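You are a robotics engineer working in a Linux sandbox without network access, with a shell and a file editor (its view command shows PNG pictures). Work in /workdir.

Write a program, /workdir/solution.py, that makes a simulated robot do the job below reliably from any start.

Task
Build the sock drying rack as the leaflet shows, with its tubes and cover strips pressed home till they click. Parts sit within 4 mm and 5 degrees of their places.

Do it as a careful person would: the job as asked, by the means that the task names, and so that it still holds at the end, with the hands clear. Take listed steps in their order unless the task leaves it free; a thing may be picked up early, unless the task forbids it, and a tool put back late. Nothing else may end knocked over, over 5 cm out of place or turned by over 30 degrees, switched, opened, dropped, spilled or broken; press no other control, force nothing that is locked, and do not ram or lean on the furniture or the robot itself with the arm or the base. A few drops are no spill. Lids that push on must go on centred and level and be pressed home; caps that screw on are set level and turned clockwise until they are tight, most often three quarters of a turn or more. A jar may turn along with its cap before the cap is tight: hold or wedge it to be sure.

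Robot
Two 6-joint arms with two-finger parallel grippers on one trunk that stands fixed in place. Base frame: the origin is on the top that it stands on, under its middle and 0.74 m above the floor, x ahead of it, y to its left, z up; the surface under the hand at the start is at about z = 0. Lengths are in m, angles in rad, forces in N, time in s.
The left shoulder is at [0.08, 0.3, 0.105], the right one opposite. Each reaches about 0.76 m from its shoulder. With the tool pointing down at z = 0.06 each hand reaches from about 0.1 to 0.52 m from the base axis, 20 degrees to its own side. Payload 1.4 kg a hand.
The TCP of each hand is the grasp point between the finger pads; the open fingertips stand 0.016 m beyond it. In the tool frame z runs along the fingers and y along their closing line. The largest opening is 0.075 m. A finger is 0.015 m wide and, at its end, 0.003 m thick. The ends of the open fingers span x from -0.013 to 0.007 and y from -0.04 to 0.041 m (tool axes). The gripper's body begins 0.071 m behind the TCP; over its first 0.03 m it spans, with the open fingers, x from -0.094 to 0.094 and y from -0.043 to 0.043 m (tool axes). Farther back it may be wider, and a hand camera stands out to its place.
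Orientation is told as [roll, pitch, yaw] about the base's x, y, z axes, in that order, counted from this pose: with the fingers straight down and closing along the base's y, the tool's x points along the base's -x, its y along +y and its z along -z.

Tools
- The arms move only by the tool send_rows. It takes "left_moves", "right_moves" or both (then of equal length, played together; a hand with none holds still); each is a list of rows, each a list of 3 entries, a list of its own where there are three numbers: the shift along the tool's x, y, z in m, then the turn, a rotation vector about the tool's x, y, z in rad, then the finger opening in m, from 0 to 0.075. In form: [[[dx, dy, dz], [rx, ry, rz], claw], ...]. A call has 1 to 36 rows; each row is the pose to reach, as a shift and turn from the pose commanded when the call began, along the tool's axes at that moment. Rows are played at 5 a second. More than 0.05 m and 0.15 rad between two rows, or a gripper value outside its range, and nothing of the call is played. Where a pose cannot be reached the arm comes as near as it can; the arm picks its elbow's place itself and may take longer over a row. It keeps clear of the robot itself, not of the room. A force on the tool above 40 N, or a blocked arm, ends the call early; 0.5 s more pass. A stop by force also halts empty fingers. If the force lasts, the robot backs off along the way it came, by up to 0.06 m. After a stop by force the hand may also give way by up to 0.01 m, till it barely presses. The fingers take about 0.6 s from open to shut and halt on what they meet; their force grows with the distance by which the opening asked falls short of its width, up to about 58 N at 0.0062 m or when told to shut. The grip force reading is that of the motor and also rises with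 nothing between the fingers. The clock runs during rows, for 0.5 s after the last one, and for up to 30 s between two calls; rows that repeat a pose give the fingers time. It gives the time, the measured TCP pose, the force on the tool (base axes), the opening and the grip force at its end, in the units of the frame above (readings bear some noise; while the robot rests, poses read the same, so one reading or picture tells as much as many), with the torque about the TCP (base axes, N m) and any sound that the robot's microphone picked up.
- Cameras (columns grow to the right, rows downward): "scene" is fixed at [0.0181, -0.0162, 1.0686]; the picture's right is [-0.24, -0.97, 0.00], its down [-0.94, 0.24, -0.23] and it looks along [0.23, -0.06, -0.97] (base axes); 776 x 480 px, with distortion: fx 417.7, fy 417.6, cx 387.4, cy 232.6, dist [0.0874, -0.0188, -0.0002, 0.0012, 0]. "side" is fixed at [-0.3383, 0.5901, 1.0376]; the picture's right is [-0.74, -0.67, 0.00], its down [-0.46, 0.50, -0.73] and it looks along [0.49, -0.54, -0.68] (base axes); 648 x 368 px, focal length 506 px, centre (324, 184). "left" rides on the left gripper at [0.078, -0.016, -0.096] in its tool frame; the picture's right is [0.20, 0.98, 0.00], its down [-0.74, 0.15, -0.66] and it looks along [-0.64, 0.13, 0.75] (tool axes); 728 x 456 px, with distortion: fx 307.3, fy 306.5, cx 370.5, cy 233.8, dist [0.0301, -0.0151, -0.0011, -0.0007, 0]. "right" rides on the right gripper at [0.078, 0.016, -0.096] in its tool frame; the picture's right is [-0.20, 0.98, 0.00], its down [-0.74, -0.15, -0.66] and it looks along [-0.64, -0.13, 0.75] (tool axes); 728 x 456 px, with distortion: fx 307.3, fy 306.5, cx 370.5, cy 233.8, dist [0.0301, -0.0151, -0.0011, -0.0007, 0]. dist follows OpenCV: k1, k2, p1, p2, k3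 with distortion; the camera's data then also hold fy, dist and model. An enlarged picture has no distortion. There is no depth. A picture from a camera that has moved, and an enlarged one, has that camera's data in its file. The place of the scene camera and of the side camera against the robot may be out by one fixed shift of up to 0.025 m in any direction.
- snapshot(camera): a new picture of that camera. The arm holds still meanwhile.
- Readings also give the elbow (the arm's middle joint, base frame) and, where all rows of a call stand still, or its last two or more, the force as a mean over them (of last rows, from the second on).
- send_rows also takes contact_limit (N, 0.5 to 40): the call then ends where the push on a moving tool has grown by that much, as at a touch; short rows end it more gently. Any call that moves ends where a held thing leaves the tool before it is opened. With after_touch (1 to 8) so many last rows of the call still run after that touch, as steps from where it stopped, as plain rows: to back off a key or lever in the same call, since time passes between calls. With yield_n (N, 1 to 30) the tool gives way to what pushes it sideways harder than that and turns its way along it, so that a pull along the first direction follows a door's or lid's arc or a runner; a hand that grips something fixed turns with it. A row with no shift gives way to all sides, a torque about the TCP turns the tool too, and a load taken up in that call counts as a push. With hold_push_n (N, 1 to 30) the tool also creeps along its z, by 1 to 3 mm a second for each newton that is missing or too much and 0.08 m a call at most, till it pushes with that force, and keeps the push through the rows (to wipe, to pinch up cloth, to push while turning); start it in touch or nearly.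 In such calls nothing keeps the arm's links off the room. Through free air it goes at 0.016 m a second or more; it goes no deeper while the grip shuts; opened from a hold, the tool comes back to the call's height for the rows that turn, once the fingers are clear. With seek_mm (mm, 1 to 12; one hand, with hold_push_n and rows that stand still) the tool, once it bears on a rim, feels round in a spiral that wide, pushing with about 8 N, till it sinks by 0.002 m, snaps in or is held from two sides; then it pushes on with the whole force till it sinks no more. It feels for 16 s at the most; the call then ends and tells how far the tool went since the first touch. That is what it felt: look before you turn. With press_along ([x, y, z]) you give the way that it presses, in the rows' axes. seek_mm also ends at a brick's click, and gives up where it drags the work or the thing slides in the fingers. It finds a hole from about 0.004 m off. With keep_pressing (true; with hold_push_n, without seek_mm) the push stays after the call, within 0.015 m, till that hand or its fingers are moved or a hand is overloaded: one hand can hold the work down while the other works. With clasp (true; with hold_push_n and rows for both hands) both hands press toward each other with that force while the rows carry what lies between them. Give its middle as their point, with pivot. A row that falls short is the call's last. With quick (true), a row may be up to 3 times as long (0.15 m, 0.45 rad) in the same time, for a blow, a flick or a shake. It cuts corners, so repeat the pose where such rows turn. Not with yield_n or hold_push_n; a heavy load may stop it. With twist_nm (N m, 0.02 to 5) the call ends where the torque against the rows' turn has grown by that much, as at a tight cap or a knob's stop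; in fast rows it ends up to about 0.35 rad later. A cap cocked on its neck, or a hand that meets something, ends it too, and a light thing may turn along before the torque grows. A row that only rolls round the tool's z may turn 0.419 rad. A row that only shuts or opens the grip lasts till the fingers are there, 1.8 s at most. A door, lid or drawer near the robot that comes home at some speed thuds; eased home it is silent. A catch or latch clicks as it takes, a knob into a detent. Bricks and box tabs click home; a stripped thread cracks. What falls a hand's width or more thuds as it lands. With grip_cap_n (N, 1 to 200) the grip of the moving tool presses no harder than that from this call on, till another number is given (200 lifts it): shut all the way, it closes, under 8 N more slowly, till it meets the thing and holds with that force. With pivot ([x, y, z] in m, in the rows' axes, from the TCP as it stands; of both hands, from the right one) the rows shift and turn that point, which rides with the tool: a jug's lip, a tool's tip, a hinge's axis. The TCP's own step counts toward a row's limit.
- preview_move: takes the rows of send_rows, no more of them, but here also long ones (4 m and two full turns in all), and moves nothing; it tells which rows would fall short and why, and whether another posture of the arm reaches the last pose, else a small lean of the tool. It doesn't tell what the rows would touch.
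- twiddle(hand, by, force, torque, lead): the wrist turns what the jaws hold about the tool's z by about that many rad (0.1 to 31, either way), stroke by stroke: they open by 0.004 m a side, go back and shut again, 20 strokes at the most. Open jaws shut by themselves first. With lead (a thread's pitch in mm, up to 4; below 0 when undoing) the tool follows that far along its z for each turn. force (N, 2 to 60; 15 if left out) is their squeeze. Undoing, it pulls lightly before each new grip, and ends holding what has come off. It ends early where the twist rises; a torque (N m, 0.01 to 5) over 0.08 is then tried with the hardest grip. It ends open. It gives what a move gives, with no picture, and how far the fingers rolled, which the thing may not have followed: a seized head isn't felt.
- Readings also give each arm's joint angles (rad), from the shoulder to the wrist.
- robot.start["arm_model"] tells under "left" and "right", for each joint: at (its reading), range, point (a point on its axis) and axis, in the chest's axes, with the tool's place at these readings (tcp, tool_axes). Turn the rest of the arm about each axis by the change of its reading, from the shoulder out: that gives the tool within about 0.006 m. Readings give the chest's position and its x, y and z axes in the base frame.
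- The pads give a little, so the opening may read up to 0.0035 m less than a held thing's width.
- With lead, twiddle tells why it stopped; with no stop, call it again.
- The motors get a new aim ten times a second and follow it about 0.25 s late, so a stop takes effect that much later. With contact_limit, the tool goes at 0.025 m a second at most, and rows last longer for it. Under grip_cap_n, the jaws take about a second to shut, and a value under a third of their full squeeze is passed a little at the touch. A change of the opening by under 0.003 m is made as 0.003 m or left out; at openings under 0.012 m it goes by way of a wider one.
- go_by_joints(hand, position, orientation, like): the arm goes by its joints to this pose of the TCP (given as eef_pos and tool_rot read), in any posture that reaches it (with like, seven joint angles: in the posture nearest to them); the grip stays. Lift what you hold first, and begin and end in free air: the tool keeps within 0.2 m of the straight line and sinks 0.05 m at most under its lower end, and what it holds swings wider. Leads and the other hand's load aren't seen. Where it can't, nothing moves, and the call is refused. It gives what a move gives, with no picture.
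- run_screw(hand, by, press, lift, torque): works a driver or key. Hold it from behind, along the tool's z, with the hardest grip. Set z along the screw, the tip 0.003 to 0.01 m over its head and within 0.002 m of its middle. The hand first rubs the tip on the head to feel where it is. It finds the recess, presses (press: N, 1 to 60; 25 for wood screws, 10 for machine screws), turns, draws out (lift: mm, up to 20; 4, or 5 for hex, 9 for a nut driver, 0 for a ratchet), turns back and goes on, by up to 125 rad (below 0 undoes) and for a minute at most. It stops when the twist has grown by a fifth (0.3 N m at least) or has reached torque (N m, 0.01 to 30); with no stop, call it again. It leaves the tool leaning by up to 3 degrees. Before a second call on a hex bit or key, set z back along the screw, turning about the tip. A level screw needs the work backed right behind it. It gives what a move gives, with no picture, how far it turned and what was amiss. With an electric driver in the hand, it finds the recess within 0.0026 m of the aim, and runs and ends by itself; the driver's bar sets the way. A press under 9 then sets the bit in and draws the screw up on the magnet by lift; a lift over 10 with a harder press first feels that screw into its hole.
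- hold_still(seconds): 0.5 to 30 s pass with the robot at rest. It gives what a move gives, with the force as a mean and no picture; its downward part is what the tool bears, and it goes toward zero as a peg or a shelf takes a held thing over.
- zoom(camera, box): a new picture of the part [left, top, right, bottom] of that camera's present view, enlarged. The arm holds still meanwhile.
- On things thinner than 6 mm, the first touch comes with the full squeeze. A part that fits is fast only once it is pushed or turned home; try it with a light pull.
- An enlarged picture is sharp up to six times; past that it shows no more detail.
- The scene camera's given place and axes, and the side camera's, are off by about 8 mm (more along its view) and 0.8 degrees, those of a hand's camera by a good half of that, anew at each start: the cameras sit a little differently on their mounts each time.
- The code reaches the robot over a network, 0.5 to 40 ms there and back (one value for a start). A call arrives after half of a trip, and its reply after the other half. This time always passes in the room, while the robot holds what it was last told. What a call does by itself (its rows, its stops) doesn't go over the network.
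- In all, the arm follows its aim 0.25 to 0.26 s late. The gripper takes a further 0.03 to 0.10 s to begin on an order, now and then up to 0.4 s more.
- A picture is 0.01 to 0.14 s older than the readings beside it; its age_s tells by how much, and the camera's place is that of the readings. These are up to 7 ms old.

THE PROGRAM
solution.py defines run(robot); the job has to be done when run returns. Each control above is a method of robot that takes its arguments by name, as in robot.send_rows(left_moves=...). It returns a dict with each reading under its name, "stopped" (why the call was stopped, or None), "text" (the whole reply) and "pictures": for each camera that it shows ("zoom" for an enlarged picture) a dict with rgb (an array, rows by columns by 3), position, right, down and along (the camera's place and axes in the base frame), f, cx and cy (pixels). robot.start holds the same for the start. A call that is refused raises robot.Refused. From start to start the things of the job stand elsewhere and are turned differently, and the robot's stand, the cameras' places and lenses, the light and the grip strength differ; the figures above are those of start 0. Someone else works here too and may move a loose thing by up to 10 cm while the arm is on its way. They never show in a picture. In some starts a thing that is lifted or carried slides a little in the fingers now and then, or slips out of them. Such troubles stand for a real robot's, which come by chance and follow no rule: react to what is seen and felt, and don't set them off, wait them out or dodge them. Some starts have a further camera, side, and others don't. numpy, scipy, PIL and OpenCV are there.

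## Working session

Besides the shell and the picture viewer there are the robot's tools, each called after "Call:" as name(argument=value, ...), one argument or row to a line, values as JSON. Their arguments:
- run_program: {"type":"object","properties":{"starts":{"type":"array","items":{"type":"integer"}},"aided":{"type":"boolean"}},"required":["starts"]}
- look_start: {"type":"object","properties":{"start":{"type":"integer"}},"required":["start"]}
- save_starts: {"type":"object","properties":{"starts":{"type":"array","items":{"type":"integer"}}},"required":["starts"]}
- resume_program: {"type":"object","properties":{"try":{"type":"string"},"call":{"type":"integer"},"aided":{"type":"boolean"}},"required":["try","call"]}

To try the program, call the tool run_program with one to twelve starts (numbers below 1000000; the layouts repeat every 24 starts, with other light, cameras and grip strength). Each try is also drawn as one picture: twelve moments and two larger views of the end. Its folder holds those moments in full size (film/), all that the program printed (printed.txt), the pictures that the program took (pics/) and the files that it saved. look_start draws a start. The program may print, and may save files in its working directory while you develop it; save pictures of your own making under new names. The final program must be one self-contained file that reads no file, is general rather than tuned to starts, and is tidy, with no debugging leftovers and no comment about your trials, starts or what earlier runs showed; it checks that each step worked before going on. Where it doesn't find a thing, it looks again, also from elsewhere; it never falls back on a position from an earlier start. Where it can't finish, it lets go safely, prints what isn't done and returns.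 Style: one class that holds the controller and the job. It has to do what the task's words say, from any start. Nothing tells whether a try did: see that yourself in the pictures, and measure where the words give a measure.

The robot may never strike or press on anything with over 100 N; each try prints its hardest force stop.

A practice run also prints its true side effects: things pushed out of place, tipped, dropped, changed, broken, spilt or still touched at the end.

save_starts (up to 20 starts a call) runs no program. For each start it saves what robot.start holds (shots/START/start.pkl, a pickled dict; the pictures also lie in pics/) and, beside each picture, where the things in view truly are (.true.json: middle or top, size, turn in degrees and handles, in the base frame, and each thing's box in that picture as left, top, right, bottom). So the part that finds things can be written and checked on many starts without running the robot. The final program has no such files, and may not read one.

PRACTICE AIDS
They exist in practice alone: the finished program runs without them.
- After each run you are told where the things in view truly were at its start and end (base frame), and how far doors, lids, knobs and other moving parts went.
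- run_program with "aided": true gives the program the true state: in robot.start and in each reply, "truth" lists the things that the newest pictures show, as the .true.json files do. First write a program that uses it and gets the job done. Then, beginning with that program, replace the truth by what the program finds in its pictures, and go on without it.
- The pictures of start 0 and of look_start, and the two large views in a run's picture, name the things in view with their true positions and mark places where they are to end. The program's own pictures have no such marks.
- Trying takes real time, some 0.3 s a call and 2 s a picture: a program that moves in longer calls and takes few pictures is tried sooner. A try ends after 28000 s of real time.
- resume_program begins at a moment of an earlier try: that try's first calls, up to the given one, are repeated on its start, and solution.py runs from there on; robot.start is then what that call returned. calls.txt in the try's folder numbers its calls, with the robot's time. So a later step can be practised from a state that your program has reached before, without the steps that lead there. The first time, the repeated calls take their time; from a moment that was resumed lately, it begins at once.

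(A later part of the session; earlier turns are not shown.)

```bash
cd /workdir && ls && wc -l src/*.py && cat mk.sh
```

```text
__pycache__
brief.sh
e1.py
exp
fin.py
lay.py
lib.py
mk.sh
mk2.sh
mock.py
mont.py
old
pics
reach.py
resume.sh
runs
seg.sh
shots
show.py
solution.py
src
start0
sub.py
t1.py
t10.py
t11.py
t12.py
t13.py
t2.py
t20.py
t21.py
t22.py
t23.py
t24.py
t25.py
t26.py
t27.py
t28.py
t29.py
t3.py
t30.py
t31.py
t32.py
t33.py
t34.py
t35.py
t36.py
t37.py
t38.py
t39.py
t4.py
t40.pkl
t40.py
t40v.py
t41.py
t42.py
t43.py
t44.py
t5.py
t6.py
t7.py
t8.py
t9.py
tile.py
v
   101 src/dev.py
    16 src/draw.py
   181 src/kin.py
   781 src/main.py
   330 src/plan.py
   284 src/shapes.py
   346 src/vision.py
  2039 total
#!/bin/bash
# mk.sh [dev [extra files]] | final
cd /workdir
if [ "$1" = final ]; then cat src/{kin,shapes,vision,plan,main}.py > solution.py
else shift; cat src/{kin,shapes,vision,plan,main,draw,dev}.py "$@" > solution.py; fi
python3 -m py_compile solution.py && wc -l solution.py
```

```bash
cd /workdir && cat src/main.py | sed -n 1,420p
```

```text
# ---------------------------------------------------------------- the job

BAR_PATTERNS = {"base": (GREY, 0.01, 0.28, 0.21), "rail": (TEAL, 0.03, 0.215, 0.022),
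                "strip": (YELLOW, 0.008, 0.215, 0.02), "rest": (WHITE, 0.024, 0.262, 0.009, NOTCHES),
                "holder": (WOOD, 0.022, 0.23, 0.062), "rod": (WHITE, 0.01, 0.262, 0.009),
                "tube": (GREY, 0.008, 0.16, 0.014)}
LYING = {"tube": [shifted((-TUBE_LENGTH / 2, 0, TUBE_R)) @ turned(1, np.pi / 2) @ turned(2, np.pi / 2)],
         "rail": [np.eye(4)] + [shifted((0, s * 0.026, 0.016)) @ turned(0, s * 1.73) for s in (-1, 1)],
         "rod": [shifted(0.007 * UP)],
         "strip": [np.eye(4), shifted((0, STRIP_TOP / 2, HALF_WIDTH)) @ turned(0, np.pi / 2)]}
LAYING = {**LYING, "strip": [np.eye(4), shifted(0.012 * UP) @ turned(0, 0.9)]}  # one on edge is left to tip over
FIXTURES = "holder", "rest"
PARKING_YAWS = (2.3, 1.1, 0.0)
SHAKE = FRICTION * (1, 1, -1, 1, 1, 1)
PRESS_SPOTS = {"tube": [(0, 0, TUBE_LENGTH)], "strip": [(x, 0, STRIP_TOP) for x in (0, -0.08, 0.08, 0)]}
MOST_STEPS, MOST_FAILURES = 70, 8  # in all, and with one part
DETOUR = 4  # the cost of laying a part down to take it anew
SURVEYING = (-1.7, -0.7, 0.7, 0.7, -0.7, -1.9), (1.7, 1.0, 2.4, 1.45, 0.7, 1.9)  # ranges of postures
WATCHING = (-2.2, -0.8, 0.6, -0.3, -1.25, -1.95), (2.2, 1.2, 2.6, 1.48, 1.25, 1.95)
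WIDEST_TURN = 2.0  # rad within one call, whose rotation vectors must stay well under half a turn


def play_of(thing, shift, turn):
    """How a resting thing may differ from where it is believed to be, given its looseness sideways."""
    if not thing.parent:
        upright = thing.local[2, :3] ** 2
        return spread(shift * (1 - upright) + 0.05, turn * upright + 0.02) + thing.astray * spread(0.5, (2, 0.3, 0.3))
    if thing.kind == "tube":
        return spread((shift / 2, shift / 2, 0.3), (1, 1, 0.01))
    if thing.kind == "rod":
        return spread((2 * shift, shift, 0.3), (0.01, 0.1, turn))
    return spread((shift, shift, 0.3), (0.3, 0.1, turn))


def doubt_of_guess(thing):
    """By how many millimetres and degrees a thing may be off the place that its colour suggests."""
    if thing.kind in ("base", "holder"):
        return {"x": 33, "y": 30, "yaw": 15}
    if thing.kind != "tube":
        return {"x": 33, "y": 9, "yaw": 5}
    if thing.parent:
        return {}
    return {"x": 12, "y": 12} if thing.local[2, 2] > 0.5 else {"x": 15, "z": 45, "pitch": 7}


def poses_of(things):
    return [(thing, thing.local, thing.parent, thing.seat) for thing in things]


def restore(poses):
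    for thing, local, parent, seat in poses:
        thing.local, thing.parent, thing.seat = local, parent, seat


def allow_for_sag(arm, sag):
    """Changes by how much the motors' aim is set off from the postures asked, leaving the present aim as it is."""
    arm.command, arm.sag = arm.command + sag - arm.sag, sag


def misplacement(part, pose):
    """How far a part's mating ends are from where they would be in a pose."""
    ends = HANDLING[part.kind].ends
    return apply(where(part), ends) - apply(pose, ends)


class RackBuilder:
    """Looks at the kit, calibrates the arms on it and puts the parts in one after the other."""

    def __init__(self, robot):
        self.robot = robot
        self.troubles = RuntimeError, ValueError, robot.Refused
        self.rng = np.random.default_rng(0)
        self.arms = [make_arm(hand, robot.start) for hand in ARM_FOOT]
        self.scene = make_thing("scene", camera_pose(robot.start["pictures"]["scene"]), play=spread((8, 8, 20), 0.8))
        for camera in [self.scene] + [arm.camera for arm in self.arms]:
            camera.table = table_colour(robot.start["pictures"][camera.kind])
            camera.view = make_view(robot.start["pictures"][camera.kind], camera)
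        self.body, self.room = make_thing("body", np.eye(4)), make_thing("room", np.eye(4))
        self.kit = make_kit()
        self.base = self.kit[0]
        self.seats = make_seats(self.base)
        self.things = []  # all whose place is known
        self.part, self.seat = self.base, None  # the part in work, and where it is going
        self.outset = None  # the view from above before the work begins
        self.table = None  # two corners of the area that things were seen to stand on

    # ------------------------------------------------------------ moving

    def hear(self, reply):
        for arm in self.arms:
            if arm.hand + "_eef_pos" in reply:
                read_arm(arm, reply)
        self.part.clicks += len(re.findall(r"heard.*(snap|click)", reply["text"]))
        return reply

    def play(self, arm, postures, opening=None):
        """Sends the arm through the postures, one a row where the steps are short enough."""
        arm.opening = arm.opening if opening is None else opening
        if headroom(np.array(postures)).min() < -0.2:
            raise RuntimeError("a pose is out of reach")
        arm.watching = False
        postures = [arm.command, *np.clip(postures, Q_LOW + arm.sag, Q_HIGH + arm.sag)]
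        path = np.array(sum(map(paced, postures, postures[1:]), []))
        while len(path):
            moves = twist(inv(link_frames(arm.command - arm.sag)[6]) @ link_frames(path[:36] - arm.sag)[:, 6])
            moves = moves[np.maximum.accumulate(np.linalg.norm(moves[:, 3:], axis=1)) < WIDEST_TURN]
            rows = [[move[:3].tolist(), move[3:].tolist(), float(arm.opening)] for move in moves]
            reply = self.hear(self.robot.send_rows(**{arm.hand + "_moves": rows}))
            short = re.search(r"out of reach.*?row (\d+).*", reply["text"])
            if reply["stopped"] or short:
                for halted in self.arms if reply["stopped"] else [arm]:
                    halted.command, halted.sag, halted.in_step = halted.q, 0, False
                self.get_in_step(arm)
                raise RuntimeError(reply["stopped"] or short[0])
            arm.command, path = path[len(rows) - 1], path[len(rows):]
            if arm.load and not arm.opening and not self.grips(arm, arm.load):
                raise RuntimeError(f"the {arm.load.kind} has slipped out of the fingers")
        return reply

    def get_in_step(self, arm):
        """Rows count from the commanded pose, which is uncertain after a stop; this sets it anew."""
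        if not arm.in_step:
            T = shifted(ARM_FOOT[arm.hand]) @ link_frames(arm.q)[6]
            turn = Rotation.from_matrix((T @ TOOL_DOWN)[:3, :3]).as_euler("xyz")
            with contextlib.suppress(self.robot.Refused):
                reply = self.robot.go_by_joints(hand=arm.hand, position=T[:3, 3].tolist(), orientation=turn.tolist(),
                                                like=arm.readings)
                arm.command, arm.sag, arm.in_step = arm.q, 0, True
                self.hear(reply)

    def shake(self, arm, q, size):
        """Shakes the joints out of their friction, ever less."""
        swings = [q + SHAKE * swing * (-1) ** i for i, swing in enumerate(np.linspace(size, 0.7, 8))]
        self.play(arm, paced(arm.command, q, 0.012) + list(np.repeat(swings, 2, axis=0)) + [q])

    def settle(self, arm, q, tries=1):
        """Brings the free arm to rest at q, and allows in this place for what it sags off its aim."""
        for _ in range(tries):
            self.shake(arm, q, 1.6)
            allow_for_sag(arm, np.clip(arm.sag + 0.6 * (arm.q - q), -FRICTION, FRICTION))
            miss = twist(inv(link_frames(q)[6]) @ link_frames(arm.q)[6])
            if np.linalg.norm(miss / spread(1.5, 0.6)) < 1:
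                break

    def glide(self, arm, T, step=0.012, within=np.inf):
        """Moves the tool straight to T, each joint's aim leading by its friction."""
        here = where(arm.tool)
        move = twist(inv(here) @ T)
        count = 2 + int(max(np.linalg.norm(move[:3]) / step, np.linalg.norm(move[3:]) / 0.06))
        path = easy_posture(arm, here @ untwist(np.outer(np.linspace(0, 1, count + 1)[1:], move)))
        lead = FRICTION * np.tanh(np.diff([arm.q, *path], axis=0) * count / 0.004)
        reply = self.play(arm, list(path + lead) + [path[-1] + lead[-1]])
        for _ in range(3):
            if np.linalg.norm((where(arm.tool) - T)[:3, 3]) > within:
                lead = np.clip(arm.command - path[-1] + 0.8 * (path[-1] - arm.q), -2 * FRICTION, 2 * FRICTION)
                reply = self.play(arm, [path[-1] + lead] * 2)
        return reply

    def other(self, arm):
        return self.arms[arm is self.arms[0]]

    def obstacles(self, arm, but=None):
        things = [thing for thing in self.things if thing not in (arm.load, but)]
        return surroundings([self.body, self.room] + things, self.other(arm))

    def space_for(self, arm):
        """A function that gives the arm's clearance in any postures, with what it holds now."""
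        obstacles = self.obstacles(arm)
        load = arm.load and load_beads(arm.load.kind, self.grasp_of(arm))
        gap = arm.gap if arm.load else arm.opening
        return lambda q: np.min([clearance(arm, q, gap, load, obstacles), guard_clearance(arm, q) - 0.01,
                                 (outreach(q) - 0.02) / 2], 0)

    def travel(self, arm, goal):
        """Goes to a posture by a way that keeps clear of everything."""
        self.get_in_step(arm)
        route = headroom(goal) > 0 and find_route(arm.q, goal, self.space_for(arm), self.rng)
        if not route:
            raise RuntimeError("there is no free way for the arm")
        allow_for_sag(arm, USUAL_SAG)
        route[0] = arm.command
        self.play(arm, sum((paced(a, b, 0.03 if arm.load else 0.04) for a, b in zip(route, route[1:])), []) + [goal] * 2)

    def park(self, arm, yaw=PARKING_YAWS[0]):
        """Swings the arm aside; with a part in the hand, it waits over the place where it took that."""
        goal = arm.lifted if arm.load else np.array([yaw * np.sign(ARM_FOOT[arm.hand][1]), 0.15, 0.95, 1.4, 0, 0])
        if span(arm.command, goal) > 0.01:
            self.travel(arm, goal)

    def park_both(self, yaw=PARKING_YAWS[0]):
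        first, second = sorted(self.arms, key=lambda arm: not arm.watching)
        with contextlib.suppress(RuntimeError):
            self.park(first, yaw)
        self.park(second, yaw)
        self.park(first, yaw)

    def rise(self, arm, height):
        """Takes the hand straight up toward a height, as far as it reaches."""
        poses = shifted(np.linspace(0, max(height - where(arm.tool)[2, 3], 0) * UP, 20)) @ where(arm.tool)
        reached = np.minimum.accumulate(headroom(easy_posture(arm, poses))) > -0.05
        self.glide(arm, poses[max(reached.sum() - 1, 0)], 0.015)

    # ------------------------------------------------------------ looking

    def snapshot(self, camera):
        camera.view = make_view(self.hear(self.robot.snapshot(camera=camera.kind))["pictures"][camera.kind], camera)
        return camera.view

    def close_up(self, camera, things, margin=0.015):
        """An enlarged view of some things."""
        size = camera.view.size
        pixels = np.clip(project(camera.view, extent(things, margin))[0], 0, size)
        half = np.clip((np.ptp(pixels, axis=0) / size).max(), 1 / 6, 1) * size / 2
        middle = np.clip((pixels.min(0) + pixels.max(0)) / 2, half, size - half)
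        box = np.clip([middle - half, middle + half], 0, size).ravel().tolist()
        return make_view(self.hear(self.robot.zoom(camera=camera.kind, box=box))["pictures"]["zoom"], camera)

    def limbs(self):
        return [self.body] + [thing for arm in self.arms for thing in [*arm.links.values(), *arm.fingers]]

    def occluders(self):
        return self.things + self.limbs()

    def of_kind(self, *kinds):
        return [thing for thing in self.things if thing.kind in kinds]

    def group_of(self, carrier):
        """A thing with all that it carries."""
        return [thing for thing in self.kit if carrier in lineage(thing)]

    def lose(self, thing):
        """Forgets where a thing is."""
        group = self.group_of(thing)
        self.things = [other for other in self.things if other not in group]
        put(thing, where(thing), None, None)
        thing.seat, thing.clicks, thing.astray = None, 0, thing.kind in LYING

    def guesses(self, thing, view):
        """Yields places where a thing may be. One that went astray may have fallen over, or onto the rack."""
        colour, height, *bars = BAR_PATTERNS[thing.kind]
        if thing.astray:
            yield from filter(None, self.free_seats(thing.kind) + [thing.origin])
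        if thing.kind == "tube":
            view = changes(view, self.outset) if view.camera is self.scene else view
            yield from (make_thing("seat", shifted((x, y, 0))) for x, y in match_posts(view, self.limbs()))
        former, poses = heading_of(thing.local), LYING[thing.kind] if thing.astray else [np.eye(4)]
        for level in (0, RAIL_LEVEL + RAIL_TOP)[:1 + thing.astray]:
            for x, y, heading in match_bars(view, self.limbs(), colour, level + height, *bars):
                place = shifted((x, y, level)) @ turned(2, heading + np.pi * np.round((former - heading) / np.pi))
                if not level or covers(self.base, (x, y, 0)):
                    yield from (make_thing("seat", place @ pose) for pose in poses)

    def try_out(self, thing, camera, free):
        """Fits a thing to a close-up of its guessed place; tells how well that bears it out, and gives the view."""
        group = self.group_of(thing)
        view = self.close_up(camera, group, 0.035)
        eye = where(camera)[:3, 3]
        align([view], group, thing, self.occluders(), 3, **doubt_of_guess(thing))
        if thing.astray and not thing.parent:
            fit_edges([view], group, free, self.occluders() + group)
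            rest_on(thing, self.things + [self.room], eye)
        fit = fit_edges([view], group, free, self.occluders() + group, 12)
        share, count = support(fit, group)
        vague = not thing.astray and camera not in free and np.diag(covariance_of(fit, thing))[:2].max() > 1e-6
        core = apply(where(thing), HANDLING.get(thing.kind, HANDLING["spot"]).beads[:, :3])
        known = np.isfinite(cast(self.of_kind(thing.kind), eye, core)[0]).mean() > 0.6
        in_body = thing.astray and distance_to(obstacles_of([self.body]), core[None], 0)[0] < 0.001
        return 0 if count < 40 or vague or known or in_body else share, view

    def locate(self, thing, camera):
        """Looks for a thing with a camera, and returns the close-up that shows it."""
        group, results = self.group_of(thing), []
        free = group + [camera] * (not self.things)
        unfitted = poses_of(free)
        for place in self.guesses(thing, camera.view):
            self.set_down(thing, place)
            for part in group:
                part.play = play_of(part, 3, 1.5) if part is thing else play_of(part, 0.5, 0.3)
            share, view = self.try_out(thing, camera, free)
            results.append((share, view, poses_of(free)))
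            restore(unfitted)
            if share > 0.8 and not thing.astray:
                break
        _, view, poses = max(results + [(0.62, None, unfitted)], key=lambda result: result[0])
        restore(poses)
        self.things += group * bool(view)
        return view

    def missing(self):
        return [thing for thing in self.kit if thing.parent is None and thing not in self.things]

    def survey(self):
        """Looks from above for all things whose place is unknown, with the arms out of the way in one way after
        the other. The first time, this also corrects the scene camera's pose."""
        for yaw in PARKING_YAWS:
            if not self.missing():
                break
            self.park_both(yaw)
            self.snapshot(self.scene)
            views = [view for thing in self.missing() for view in [self.locate(thing, self.scene)] if view]
            if self.of_kind("base") and not self.of_kind("leaflet"):
                fit_edges(views, self.things, self.things + [self.scene], self.occluders(), 12)
                self.things.append(make_thing("leaflet", leaflet_pose(self.scene.view, where(self.base)[:3, 3])))

    def search(self, thing):
        """Looks for a thing with the hands' cameras, around where it was last known to be."""
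        for arm in [arm for arm in self.arms if not arm.load] * 2:
            spots = np.clip(self.rng.normal(where(thing)[:3, 3], 0.15, (12, 3)), (0.15, -0.6, 0), (0.6, 0.6, 0))
            postures = self.viewpoints(arm, WATCHING, spots, 6, 0.9)
            if len(postures):
                self.park(self.other(arm))
                self.travel(arm, postures[link_frames(postures)[:, 6, 2, 3].argmax()])
                self.look(arm)
                if self.locate(thing, arm.camera):
                    return self.park(arm)
        raise RuntimeError(f"a {thing.kind} is nowhere to be seen")

    def inspect(self):
        """Checks from above that all things are where they are believed to be, and finds those that are not."""
        self.park_both()
        self.base.local, self.base.play = levelled(self.base.local), play_of(self.base, 0.01, 0.01)
        glance = fit_edges([self.snapshot(self.scene)], self.things, [self.base], self.occluders(), 2)
        for carrier in [thing for thing in self.kit if thing.parent is None and thing in self.things]:
            group = [thing for thing in self.group_of(carrier) if thing.kind not in FIXTURES]
            if carrier is self.base or any(self.gone(glance, [thing]) for thing in group):
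                free = [thing for thing in group if not self.is_fixed(thing)]
                for thing in free:
                    thing.play = play_of(thing, 2, 1) if thing is carrier else play_of(thing, 1, 0.5)
                fit = fit_edges([self.close_up(self.scene, group)], group, free, self.occluders())
                for thing in free:
                    if thing in self.things and self.gone(fit, self.group_of(thing)):
                        self.lose(thing)
        self.survey()
        needed = [self.base] + [lineage(part)[-1] for part in self.unfinished() if part.kind == self.unfinished()[0].kind]
        for thing in self.missing():
            if thing in needed:
                self.search(thing)
        for part in self.kit:
            if part.seat and not self.is_fixed(part) and np.abs(misplacement(part, where(part.seat))).max() > 0.003:
                part.seat = None
                part.failures += 1

    def is_fixed(self, part):
        """Whether a part has clicked in or bears others."""
        later = list(itertools.dropwhile(part.kind.__ne__, self.seats))[1:]
        return bool(part.seat) and (part.clicks > 0 or any(other.seat for other in self.of_kind(*later)))

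    def gone(self, fit, things):
        """Whether the things should show in a fit's pictures but do so in none."""
        shares = [share for share, count in (support(fit, things, view.camera) for view in fit.views) if count > 20]
        return bool(shares) and max(shares) < 0.5

    def look(self, arm, loose=(), subject=None, sliding=None):
        """Fits the tool, its load and the loose things to the hand's picture, and to close-ups of some things
        from above and from the other hand if that is watching."""
        arms = [arm] + [other for other in self.arms if other.watching]
        views = [self.snapshot(arm.camera)]
        if subject:
            views += [self.close_up(camera, subject) for camera in [self.scene] + [other.camera for other in arms[1:]]]
        for looking in arms:
            known = min(len(looking.sightings), 5)
            looking.tool.play = spread((12, 7, 5, 4, 3, 2)[known], (3.5, 2, 1.2, 0.9, 0.7, 0.5)[known])
        marks = self.things if len(arm.sightings) > 2 or subject else self.of_kind("base", "rail", "strip")
        free, occluders = [looking.tool for looking in arms] + list(loose), self.occluders()
        if arm.load:
            arm.grip.local = arm.held_at
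            free.append(arm.grip)
        believed = poses_of(thing for thing in free if thing is not sliding)
        fit = fit_edges(views, marks, free, occluders, 9 if len(arm.sightings) > 3 else 14)
        fitted, part = poses_of(free), arm.load or sliding
        if sliding and self.has_slid(views, arm, sliding):
            restore(believed)
            held_at, rival = arm.grip.local, fit_edges(views, marks, free, occluders)
            if agreement(rival, part) > agreement(fit, part) + 3:
                arm.held_at, fit = held_at, rival
            else:
                restore(fitted)
        for looking in arms:
            self.learn(looking, fit)
        return fit

    def has_slid(self, views, arm, thing):
        """Searches farther than a fit reaches, for a part that has slid in the fingers or on the table."""
        part, across = (arm.load, {"z": 12, "pitch": 15}) if arm.load else (thing, {"y": 12, "yaw": 5})
        lengthwise = {"x": 40 if part.kind == "tube" else 110}
        return any([align(views, [part], thing, self.occluders(), 1, **limits) for limits in (across, lengthwise)])

    def learn(self, arm, fit):
        """Improves the arm's calibration by where a fit has shown its tool to be."""
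        share, count = support(fit, [thing for thing in self.things if thing is not arm.load], arm.camera)
        covariance = covariance_of(fit, arm.tool)
        if share > 0.65 and count > 40 and np.all(np.diag(covariance) < (0.4 * arm.tool.play) ** 2):
            arm.sightings.append((arm.q, where(arm.tool), covariance))
            arm.errors = fit_arm_errors(arm.hand, arm.sightings)
        reckoned = true_frames(arm.hand, arm.errors, arm.q)[6]
        arm.bias = inv(reckoned) @ where(arm.tool) if share > 0.5 else np.eye(4)
        arm.tool.local = reckoned @ arm.bias

    def viewpoints(self, arm, ranges, points, least, distance):
        """Free postures in which the hand's camera sees at least so many of the points within that distance."""
        q = self.rng.uniform(*ranges, (30000, 6))
        eyes = true_frames(arm.hand, arm.errors, q)[:, 6] @ arm.camera.local
        x, y, z = np.moveaxis((points - eyes[:, None, :3, 3]) @ eyes[:, :3, :3], -1, 0)
        seen = (np.abs(x) < z) & (y > -0.62 * z) & (y < 0.5 * np.abs(x) - 0.15 * z) & (x * x + y * y + z * z < distance ** 2)
        q = np.vstack([q[(seen.sum(1) >= least) & (eyes[:, 2, 3] > 0.15)][:800], arm.q])
        apart = distance_to(self.obstacles(arm), *arm_beads(arm, q, arm.opening))
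        return q[:-1][((apart > (0.045 if arm.sightings else 0.06)) & (self.space_for(arm)(q) > 0.02))[:-1]]

    def post_watcher(self, arm, seat):
        """Brings the other hand to where its camera sees the held part and its seat from the side."""
        watcher, beads = self.other(arm), HANDLING[arm.load.kind].beads[:, :3]
        points = np.vstack([apply(where(thing), beads) for thing in (arm.load, seat)])
        points = points[points[:, 2] < points[:, 2].min() + 0.13]
        watcher.opening = 0.075
        for least in (len(points), len(points) // 2, len(points) // 4):
            q = self.viewpoints(watcher, WATCHING, points, least, 0.8)
            if len(q) > 5:
                break
```

```bash
cd /workdir && cat src/main.py | sed -n 420,790p
```

```text
                break
        eyes = (true_frames(watcher.hand, watcher.errors, q)[:, 6] @ watcher.camera.local)[:, :3, 3]
        sight = eyes - points.mean(0)
        merit = (0.1 + np.abs(unit(sight) @ where(arm.tool)[:3, 1])) / (0.4 + np.linalg.norm(sight, axis=1))
        best = np.argsort(-merit)[:50]
        screens = [thing for thing in self.things if thing is not arm.load] + [*arm.links.values(), *arm.fingers]
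        shown = [np.mean(cast(screens, eye, points)[0] > np.linalg.norm(points - eye, axis=1) - 0.02) for eye in eyes[best]]
        q, watcher.watching = q[best[np.argsort(-merit[best] * np.square(shown))]], False
        while len(q) and not watcher.watching:
            with contextlib.suppress(RuntimeError):
                self.travel(watcher, q[0])
                watcher.watching = True
            q = q[span(watcher.q, q) < span(watcher.q, q[0]) - 0.05]

    def calibrate(self, arm):
        """Learns from the fingers' outlines where the camera sits on the hand, and from the kit the arm's errors."""
        mount, views = arm.camera.local, [arm.camera.view]
        marks = [apply(where(self.base), (x, y, SOCKET_TOP)) for x, y in SOCKETS]
        marks += [apply(where(bar), (x, 0, 0.02)) for bar in self.of_kind("rail", "strip") for x in (-0.07, 0.07)]
        for least, distance in ((5, 0.5), (4, 0.55), (3, 0.6), (3, 0.7)):
            choices = self.viewpoints(arm, SURVEYING, np.array(marks), least, distance)
            if len(choices) > 25:
                break
        for _ in range(min(10, len(choices))):
            novelty = np.min([span(choices, q) for q, _, _ in arm.sightings] or [-span(choices, choices.mean(0))], 0)
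            self.travel(arm, choices[novelty.argmax()])
            choices = np.delete(choices, novelty.argmax(), 0)
            if len(views) < 4:
                views.append(self.snapshot(arm.camera))
                arm.camera.local = mount
                fit_edges(views, arm.fingers, [arm.camera], arm.fingers, 12)
            self.look(arm)
            if len(arm.sightings) == 5:
                break
        self.park(arm)

    # ------------------------------------------------------------ choosing

    def visits(self, arm, part, pose, grasps, seating=False):
        """Costs and turns of the best visits by each grasp; after a failure, chance has a say in the choice."""
        costs, turns = best_visits(arm, part.kind, pose, grasps, self.obstacles(arm, part), seating)
        return costs + self.rng.uniform(0, 2 * part.failures, len(costs)), turns

    def efforts(self, part, place):
        """What it costs each arm, by each grasp, to take a part where it is or to put it into a seat."""
        grasps = HANDLING[part.kind].grasps
        return np.array([self.visits(arm, part, where(place), grasps, place is not part)[0] for arm in self.arms])

    def best_turn(self, arm, part, pose, grasp, seating=False):
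        cost, turn = self.visits(arm, part, pose, grasp[None], seating)
        if np.isinf(cost[0]):
            raise RuntimeError("the place is out of reach")
        return turn[0]

    def free_seats(self, kind):
        return [seat for seat in self.seats[kind] if not any(part.seat is seat for part in self.kit)]

    def bare_spots(self, part):
        """Some places on the bare table where a part can be laid down; what rolls is not, unless it has fallen."""
        if part.kind in ("tube", "rod") and not part.astray:
            return []
        poses = shifted(self.rng.uniform((0.12, -0.6, 0), (0.48, 0.6, 0), (800, 3)))
        lying = self.rng.choice(LAYING[part.kind][:None if part.astray else 1], len(poses))
        poses = poses @ turned(2, self.rng.uniform(0, np.pi, len(poses))) @ lying
        beads = load_beads(part.kind, inv(poses))
        obstacles = obstacles_of([self.body] + [thing for thing in self.things if thing is not part])
        free = distance_to(obstacles, beads[..., :3], beads[..., 3]) > 0.03
        on_top = np.all((beads[..., :2] > self.table[0]) & (beads[..., :2] < self.table[1]), axis=(1, 2))
        poses = poses[free & on_top & is_bare(self.scene.view, beads).all(1)]
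        return [make_thing("seat", pose) for pose in poses[:12 + 6 * part.failures]]

    def choose(self, kind):
        """The next part of a kind to move: with which arm, by which grasp, and where to.
        If no grasp suits both its place and its seat, it is first laid down somewhere handier."""
        how, seats = HANDLING[kind], self.free_seats(kind)
        parts = [part for part in self.of_kind(kind) if not part.seat]
        take = np.array([self.efforts(part, part) for part in parts]) + how.awkward
        give = np.array([self.efforts(parts[0], seat) for seat in seats])
        direct = np.minimum((take[:, None] + give).min((2, 3)), 1e3)
        cramped = [min(np.linalg.norm(where(seat)[:2, 3] - foot[:2]) for foot in ARM_FOOT.values()) for seat in seats]
        urgency = direct + 10 * ramp(np.array(cramped), 0.25, 0.05)  # what will hem an arm in comes last
        urgency -= 100 * np.array([[part.astray] for part in parts])
        i, j = min(zip(*linear_sum_assignment(direct)), key=lambda pair: urgency[pair])
        options = [(take[i] + give[j], seats[j])]
        for spot in self.bare_spots(parts[i]) if direct[i, j] > 2 * DETOUR else ():
            via = self.efforts(parts[i], spot)
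            options.append((take[i] + via + (via + give[j] + how.awkward).min(initial=100) + DETOUR, spot))
        costs, seat = min(options, key=lambda option: option[0].min())
        side, grasp = np.unravel_index(costs.argmin(), costs.shape)
        return self.arms[side], parts[i], how.grasps[grasp], seat

    def destination(self, arm):
        """Where a part goes that is still held after a mishap: the oftener it failed, the sooner back down."""
        part = arm.load
        seats, spares = self.free_seats(part.kind), [part.origin] + self.bare_spots(part)
        costs = [self.visits(arm, part, where(seat), self.grasp_of(arm)[None], True)[0][0]
                 + (seat in spares) * 20 * (1.7 - arm.failures) for seat in seats + spares]
        return (seats + spares)[np.argmin(costs)]

    # ------------------------------------------------------------ handling parts

    def grasp_of(self, arm):
        return inv(where(arm.load)) @ where(arm.tool)

    def grips(self, arm, part):
        sideways = abs(where(part)[:3, 2] @ where(arm.tool)[:3, 1]) > 0.7
        return -0.004 < arm.gap - HANDLING[part.kind].widths[int(sideways)] < 0.003

    def take_hold(self, arm, part, grasp):
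        """Notes that the part rides on the grip, a frame at the TCP whose x runs along the part."""
        x, _, z = np.ptp(HANDLING[part.kind].ends, axis=0) @ grasp[:3, :3]
        arm.load, arm.failures = part, 0
        arm.held_at = arm.grip.local = turned(1, np.arctan2(-z, x))
        put(part, where(arm.tool) @ inv(grasp), arm.grip, None)

    def set_down(self, part, seat):
        """Notes that the part rests in a place."""
        put(part, where(seat), seat.parent and lineage(seat)[-1], play_of(part, 2, 1) + spread((0, 0, 2), (0, 1, 0)))
        part.seat = seat if seat in self.seats.get(part.kind, ()) else None

    def pick(self, arm, part, grasp):
        turn = self.best_turn(arm, part, where(part), grasp)
        arm.opening = HANDLING[part.kind].opening
        ready = easy_posture(arm, stations(part.kind, where(part) @ turn @ grasp)[0])
        self.travel(arm, ready)
        self.settle(arm, ready)
        part.play, expected = play_of(part, 2, 1) + part.astray * spread(2, 1), where(part)
        fit = self.look(arm, [part], [part], None if part.parent or part.kind == "tube" else part)
        if self.gone(fit, [part]) or np.abs(misplacement(part, expected)).max() > 0.01:
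            raise RuntimeError(f"the {part.kind} is no longer where it was")
        self.glide(arm, where(part) @ turn @ grasp, within=0.002)
        miss = twist(inv(where(part) @ turn @ grasp) @ where(arm.tool))
        self.play(arm, [arm.q] * 3, 0)
        part.origin = make_thing("seat", part.local, part.parent)
        if not self.grips(arm, part):
            self.lose(part)
            raise RuntimeError(f"the fingers missed the {part.kind}")
        self.take_hold(arm, part, grasp @ untwist(miss * (1, 0, 1, 0, 1, 0)))
        above = stations(part.kind, where(arm.tool))[3]
        arm.lifted = easy_posture(arm, above)
        self.glide(arm, above)

    def look_at_work(self, arm, seat, sliding=None):
        """Looks at the part in work together with its seat and what bears that."""
        bearers = lineage(seat)[1:]
        around = self.group_of(bearers[-1]) if bearers else []
        for thing in bearers:
            thing.local = thing.seat.local if thing.seat else levelled(thing.local)
            thing.play = play_of(thing, 0.3, 0.2) if thing.parent else play_of(thing, 1.5, 0.7)
        loose = bearers + [self.part] * (arm.load is None and not self.part.clicks)
        fit = self.look(arm, loose, around + [self.part], sliding)
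        if self.gone(fit, around) or self.gone(fit, [self.part]):
            raise RuntimeError(f"the {self.part.kind} or its seat is not where it should be")

    def line_up(self, arm, seat, turn):
        """Brings the held part to hover exactly over its seat."""
        part = arm.load
        self.look_at_work(arm, seat, arm.grip)
        for attempt in range(6):
            hover = shifted((HANDLING[part.kind].depth + HOVER) * UP) @ where(seat) @ turn
            self.settle(arm, posture(arm, hover @ self.grasp_of(arm)))
            self.look_at_work(arm, seat, arm.grip)
            off = np.linalg.norm(misplacement(part, where(seat) @ turn)[:, :2], axis=1).max()
            if off < (0.0008 if part.kind == "strip" else 0.0012) + 0.0001 * attempt or not seat.parent:
                break

    def press(self, arm, T, point, force):
        q = posture(arm, T)
        slant = SLANTS[press_costs(arm, q[None]).argmin()]
        aim = np.clip(q + press_offset(arm, q, point, force, slant), Q_LOW, Q_HIGH)
        return self.play(arm, paced(arm.command, aim, 0.008) + [aim] * 2)

    def press_home(self, arm, part, T, point):
        """Presses ever harder till the part clicks, then eases off."""
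        for force in PRESSES:
            if not part.clicks and (arm.load is None or self.grips(arm, part)):
                with contextlib.suppress(RuntimeError):
                    self.press(arm, T, point, force)
        self.play(arm, paced(arm.command, posture(arm, T), 0.015))

    def insert(self, arm, seat, turn):
        """Lowers the lined-up part, with a wiggle if it catches on a rim, and tells whether it went in."""
        part, depth = arm.load, HANDLING[arm.load.kind].depth
        T = where(seat) @ turn @ self.grasp_of(arm)
        rest = max(depth - 0.01, 0)
        entered = shifted(rest * UP) @ T

        def height():
            return misplacement(part, where(seat) @ turn)[:, 2].max()

        self.glide(arm, entered, 0.006)
        if height() > rest + 0.004:
            self.shake(arm, posture(arm, shifted(((where(arm.tool) - T)[2, 3] - 0.003) * UP) @ T), 1.5)
            self.press(arm, entered, entered[:3, 3], 6)
            if height() > rest + 0.006:
                return False
        self.glide(arm, T, 0.006)
        self.press(arm, T, T[:3, 3], 6)
        if not part.clicks:
            self.look_at_work(arm, seat)
        aside = np.abs(misplacement(part, where(seat) @ turn).mean(0)[:2]).max()
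        return part.clicks or (height() < max(depth - 0.0075, 0.0045) and aside < 0.005)

    def draw_out(self, arm, seat, turn):
        """Lifts a part that seems to have missed its seat. If the rack comes along, it is set back down instead."""
        rack, T, depth = self.group_of(self.base), where(arm.tool), HANDLING[arm.load.kind].depth
        engaged = seat.parent is self.base and misplacement(arm.load, where(seat) @ turn)[:, 2].min() < depth - 0.005
        self.glide(arm, shifted((depth + 0.01) * UP) @ T)
        stuck = engaged and self.gone(self.look(arm, [self.base], rack), rack)
        if stuck:
            self.glide(arm, T, 0.006)
        return not stuck

    def release(self, arm, seat):
        """Lets go of the held part in a seat and takes the hand away."""
        part = arm.load
        self.play(arm, paced(arm.command, arm.q, 0.015))
        self.play(arm, [arm.q] * 2, HANDLING[part.kind].opening)
        self.set_down(part, seat)
        arm.load = None
        self.glide(arm, stations(part.kind, where(arm.tool))[0])

    def place(self, arm, seat):
        part = arm.load
        turn = self.best_turn(arm, part, where(seat), self.grasp_of(arm), True)
        self.travel(arm, easy_posture(arm, stations(part.kind, where(seat) @ turn @ self.grasp_of(arm))[3]))
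        self.post_watcher(arm, seat)
        for _ in range(3):
            self.line_up(arm, seat, turn)
            if self.insert(arm, seat, turn) or not self.draw_out(arm, seat, turn):
                break
        else:
            raise RuntimeError(f"the {part.kind} does not go in")
        if seat in self.seats["tube"]:
            self.press_home(arm, part, where(seat) @ turn @ self.grasp_of(arm), where(seat)[:3, 3])
        self.release(arm, seat)
        if not part.clicks:
            self.look_at_work(arm, seat)
        if seat in self.seats["rail"]:
            cover = self.seats["strip"][self.seats["rail"].index(seat)]
            put(cover, where(part) @ shifted(RAIL_TOP * UP), part, None)

    def press_with_fingertips(self, part):
        """Presses on a seated part, at one spot after the other, till it clicks."""
        how = HANDLING["spot"]
        for spot in PRESS_SPOTS[part.kind]:
            point = apply(where(part), spot)
            visits = [best_visits(arm, "spot", shifted(point), how.grasps, self.obstacles(arm, part), True)
                      for arm in self.arms]
            costs = np.array([cost + how.awkward for cost, _ in visits])
            if part.clicks or np.isinf(costs.min()):
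                continue
            costs += self.rng.uniform(0, part.failures, costs.shape)
            side, grasp = np.unravel_index(costs.argmin(), costs.shape)
            arm, touch = self.arms[side], visits[side][1][grasp] @ how.grasps[grasp]
            self.park(self.other(arm))
            arm.opening = 0
            self.travel(arm, easy_posture(arm, stations("spot", shifted(point) @ touch)[3]))
            self.look_at_work(arm, part.seat)
            point = apply(where(part), spot)
            _, T, hover, above = stations("spot", shifted(point) @ touch)
            self.settle(arm, posture(arm, hover), 3)
            self.glide(arm, T, 0.006)
            self.press_home(arm, part, T, point)
            self.glide(arm, above)
        if not part.clicks:
            raise RuntimeError(f"the {part.kind} does not click")

    # ------------------------------------------------------------ the whole job

    def recover(self, arm):
        """After a mishap: finds out whether the hand still holds its part, and takes it out of the work."""
        part, arm.in_step = arm.load, False
        arm.failures += 1
        if part and part.clicks:
            self.release(arm, self.seat)
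        elif part:
            self.hear(self.robot.hold_still(seconds=1))
            if not self.grips(arm, part):
                arm.load = None
                self.lose(part)
        if self.space_for(arm)(arm.q[None])[0] < 0.03:
            self.play(arm, [arm.q] * 2, None if arm.load else min(arm.gap + 0.015, max(arm.opening, 0.042)))
            self.rise(arm, where(arm.tool)[2, 3] + 0.05)

    def unfinished(self):
        """The parts that are not home yet, in the leaflet's order."""
        return [part for kind in self.seats for part in self.kit
                if part.kind == kind and not (part.seat and (part.clicks or kind not in PRESS_SPOTS))]

    def advance(self):
        """Takes the next step."""
        kind = self.unfinished()[0].kind
        waiting = [part for part in self.unfinished() if part.kind == kind and part.seat]
        loaded = [arm for arm in self.arms if arm.load]
        if loaded:
            self.seat = self.destination(loaded[0])
            self.place(loaded[0], self.seat)
        elif waiting:
            self.part = waiting[0]
            self.press_with_fingertips(self.part)
        else:
            arm, self.part, grasp, self.seat = self.choose(kind)
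            self.pick(arm, self.part, grasp)
            self.place(arm, self.seat)

    def prepare(self):
        """Finds the kit and calibrates the arms on it."""
        for arm in self.arms:
            self.rise(arm, 0.3)
        self.survey()
        if self.base in self.missing():
            raise RuntimeError("the base is nowhere to be seen")
        for arm in self.arms:
            self.calibrate(arm)
        self.body.local = shifted(np.mean([arm.errors[12:15] for arm in self.arms], 0))
        corners = extent([self.body] + self.of_kind("base", "rail", "strip", *FIXTURES))[:, :2]
        self.outset, self.table = self.snapshot(self.scene), (corners.min(0), corners.max(0))

    def assemble(self):
        for _ in range(MOST_STEPS):
            try:
                if not self.outset:
                    self.prepare()
                self.inspect()
                if not self.unfinished():
                    return
                self.advance()
            except self.troubles as trouble:
                print(trouble)
                self.part.failures += 1
                for arm in self.arms:
                    with contextlib.suppress(*self.troubles):
                        self.recover(arm)
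                if self.part.failures >= MOST_FAILURES:
                    return

    def put_back(self, arm):
        """Sets the held part down where it was taken from, or on the bare table."""
        for seat in [arm.load.origin] + self.bare_spots(arm.load):
            with contextlib.suppress(*self.troubles):
                if arm.load:
                    grasp = self.grasp_of(arm)
                    T = where(seat) @ self.best_turn(arm, arm.load, where(seat), grasp, True) @ grasp
                    self.travel(arm, easy_posture(arm, stations(arm.load.kind, T)[3]))
                    self.settle(arm, posture(arm, stations(arm.load.kind, T)[2]), 3)
                    self.glide(arm, T, 0.006)
                    self.release(arm, seat)

    def build(self):
        self.assemble()
        for arm in self.arms:
            if arm.load:
                self.put_back(arm)
        with contextlib.suppress(*self.troubles):
            self.park_both()
        if self.unfinished():
            print("Not done:", ", ".join(part.kind for part in self.unfinished()))


def run(robot):
    RackBuilder(robot).build()
```

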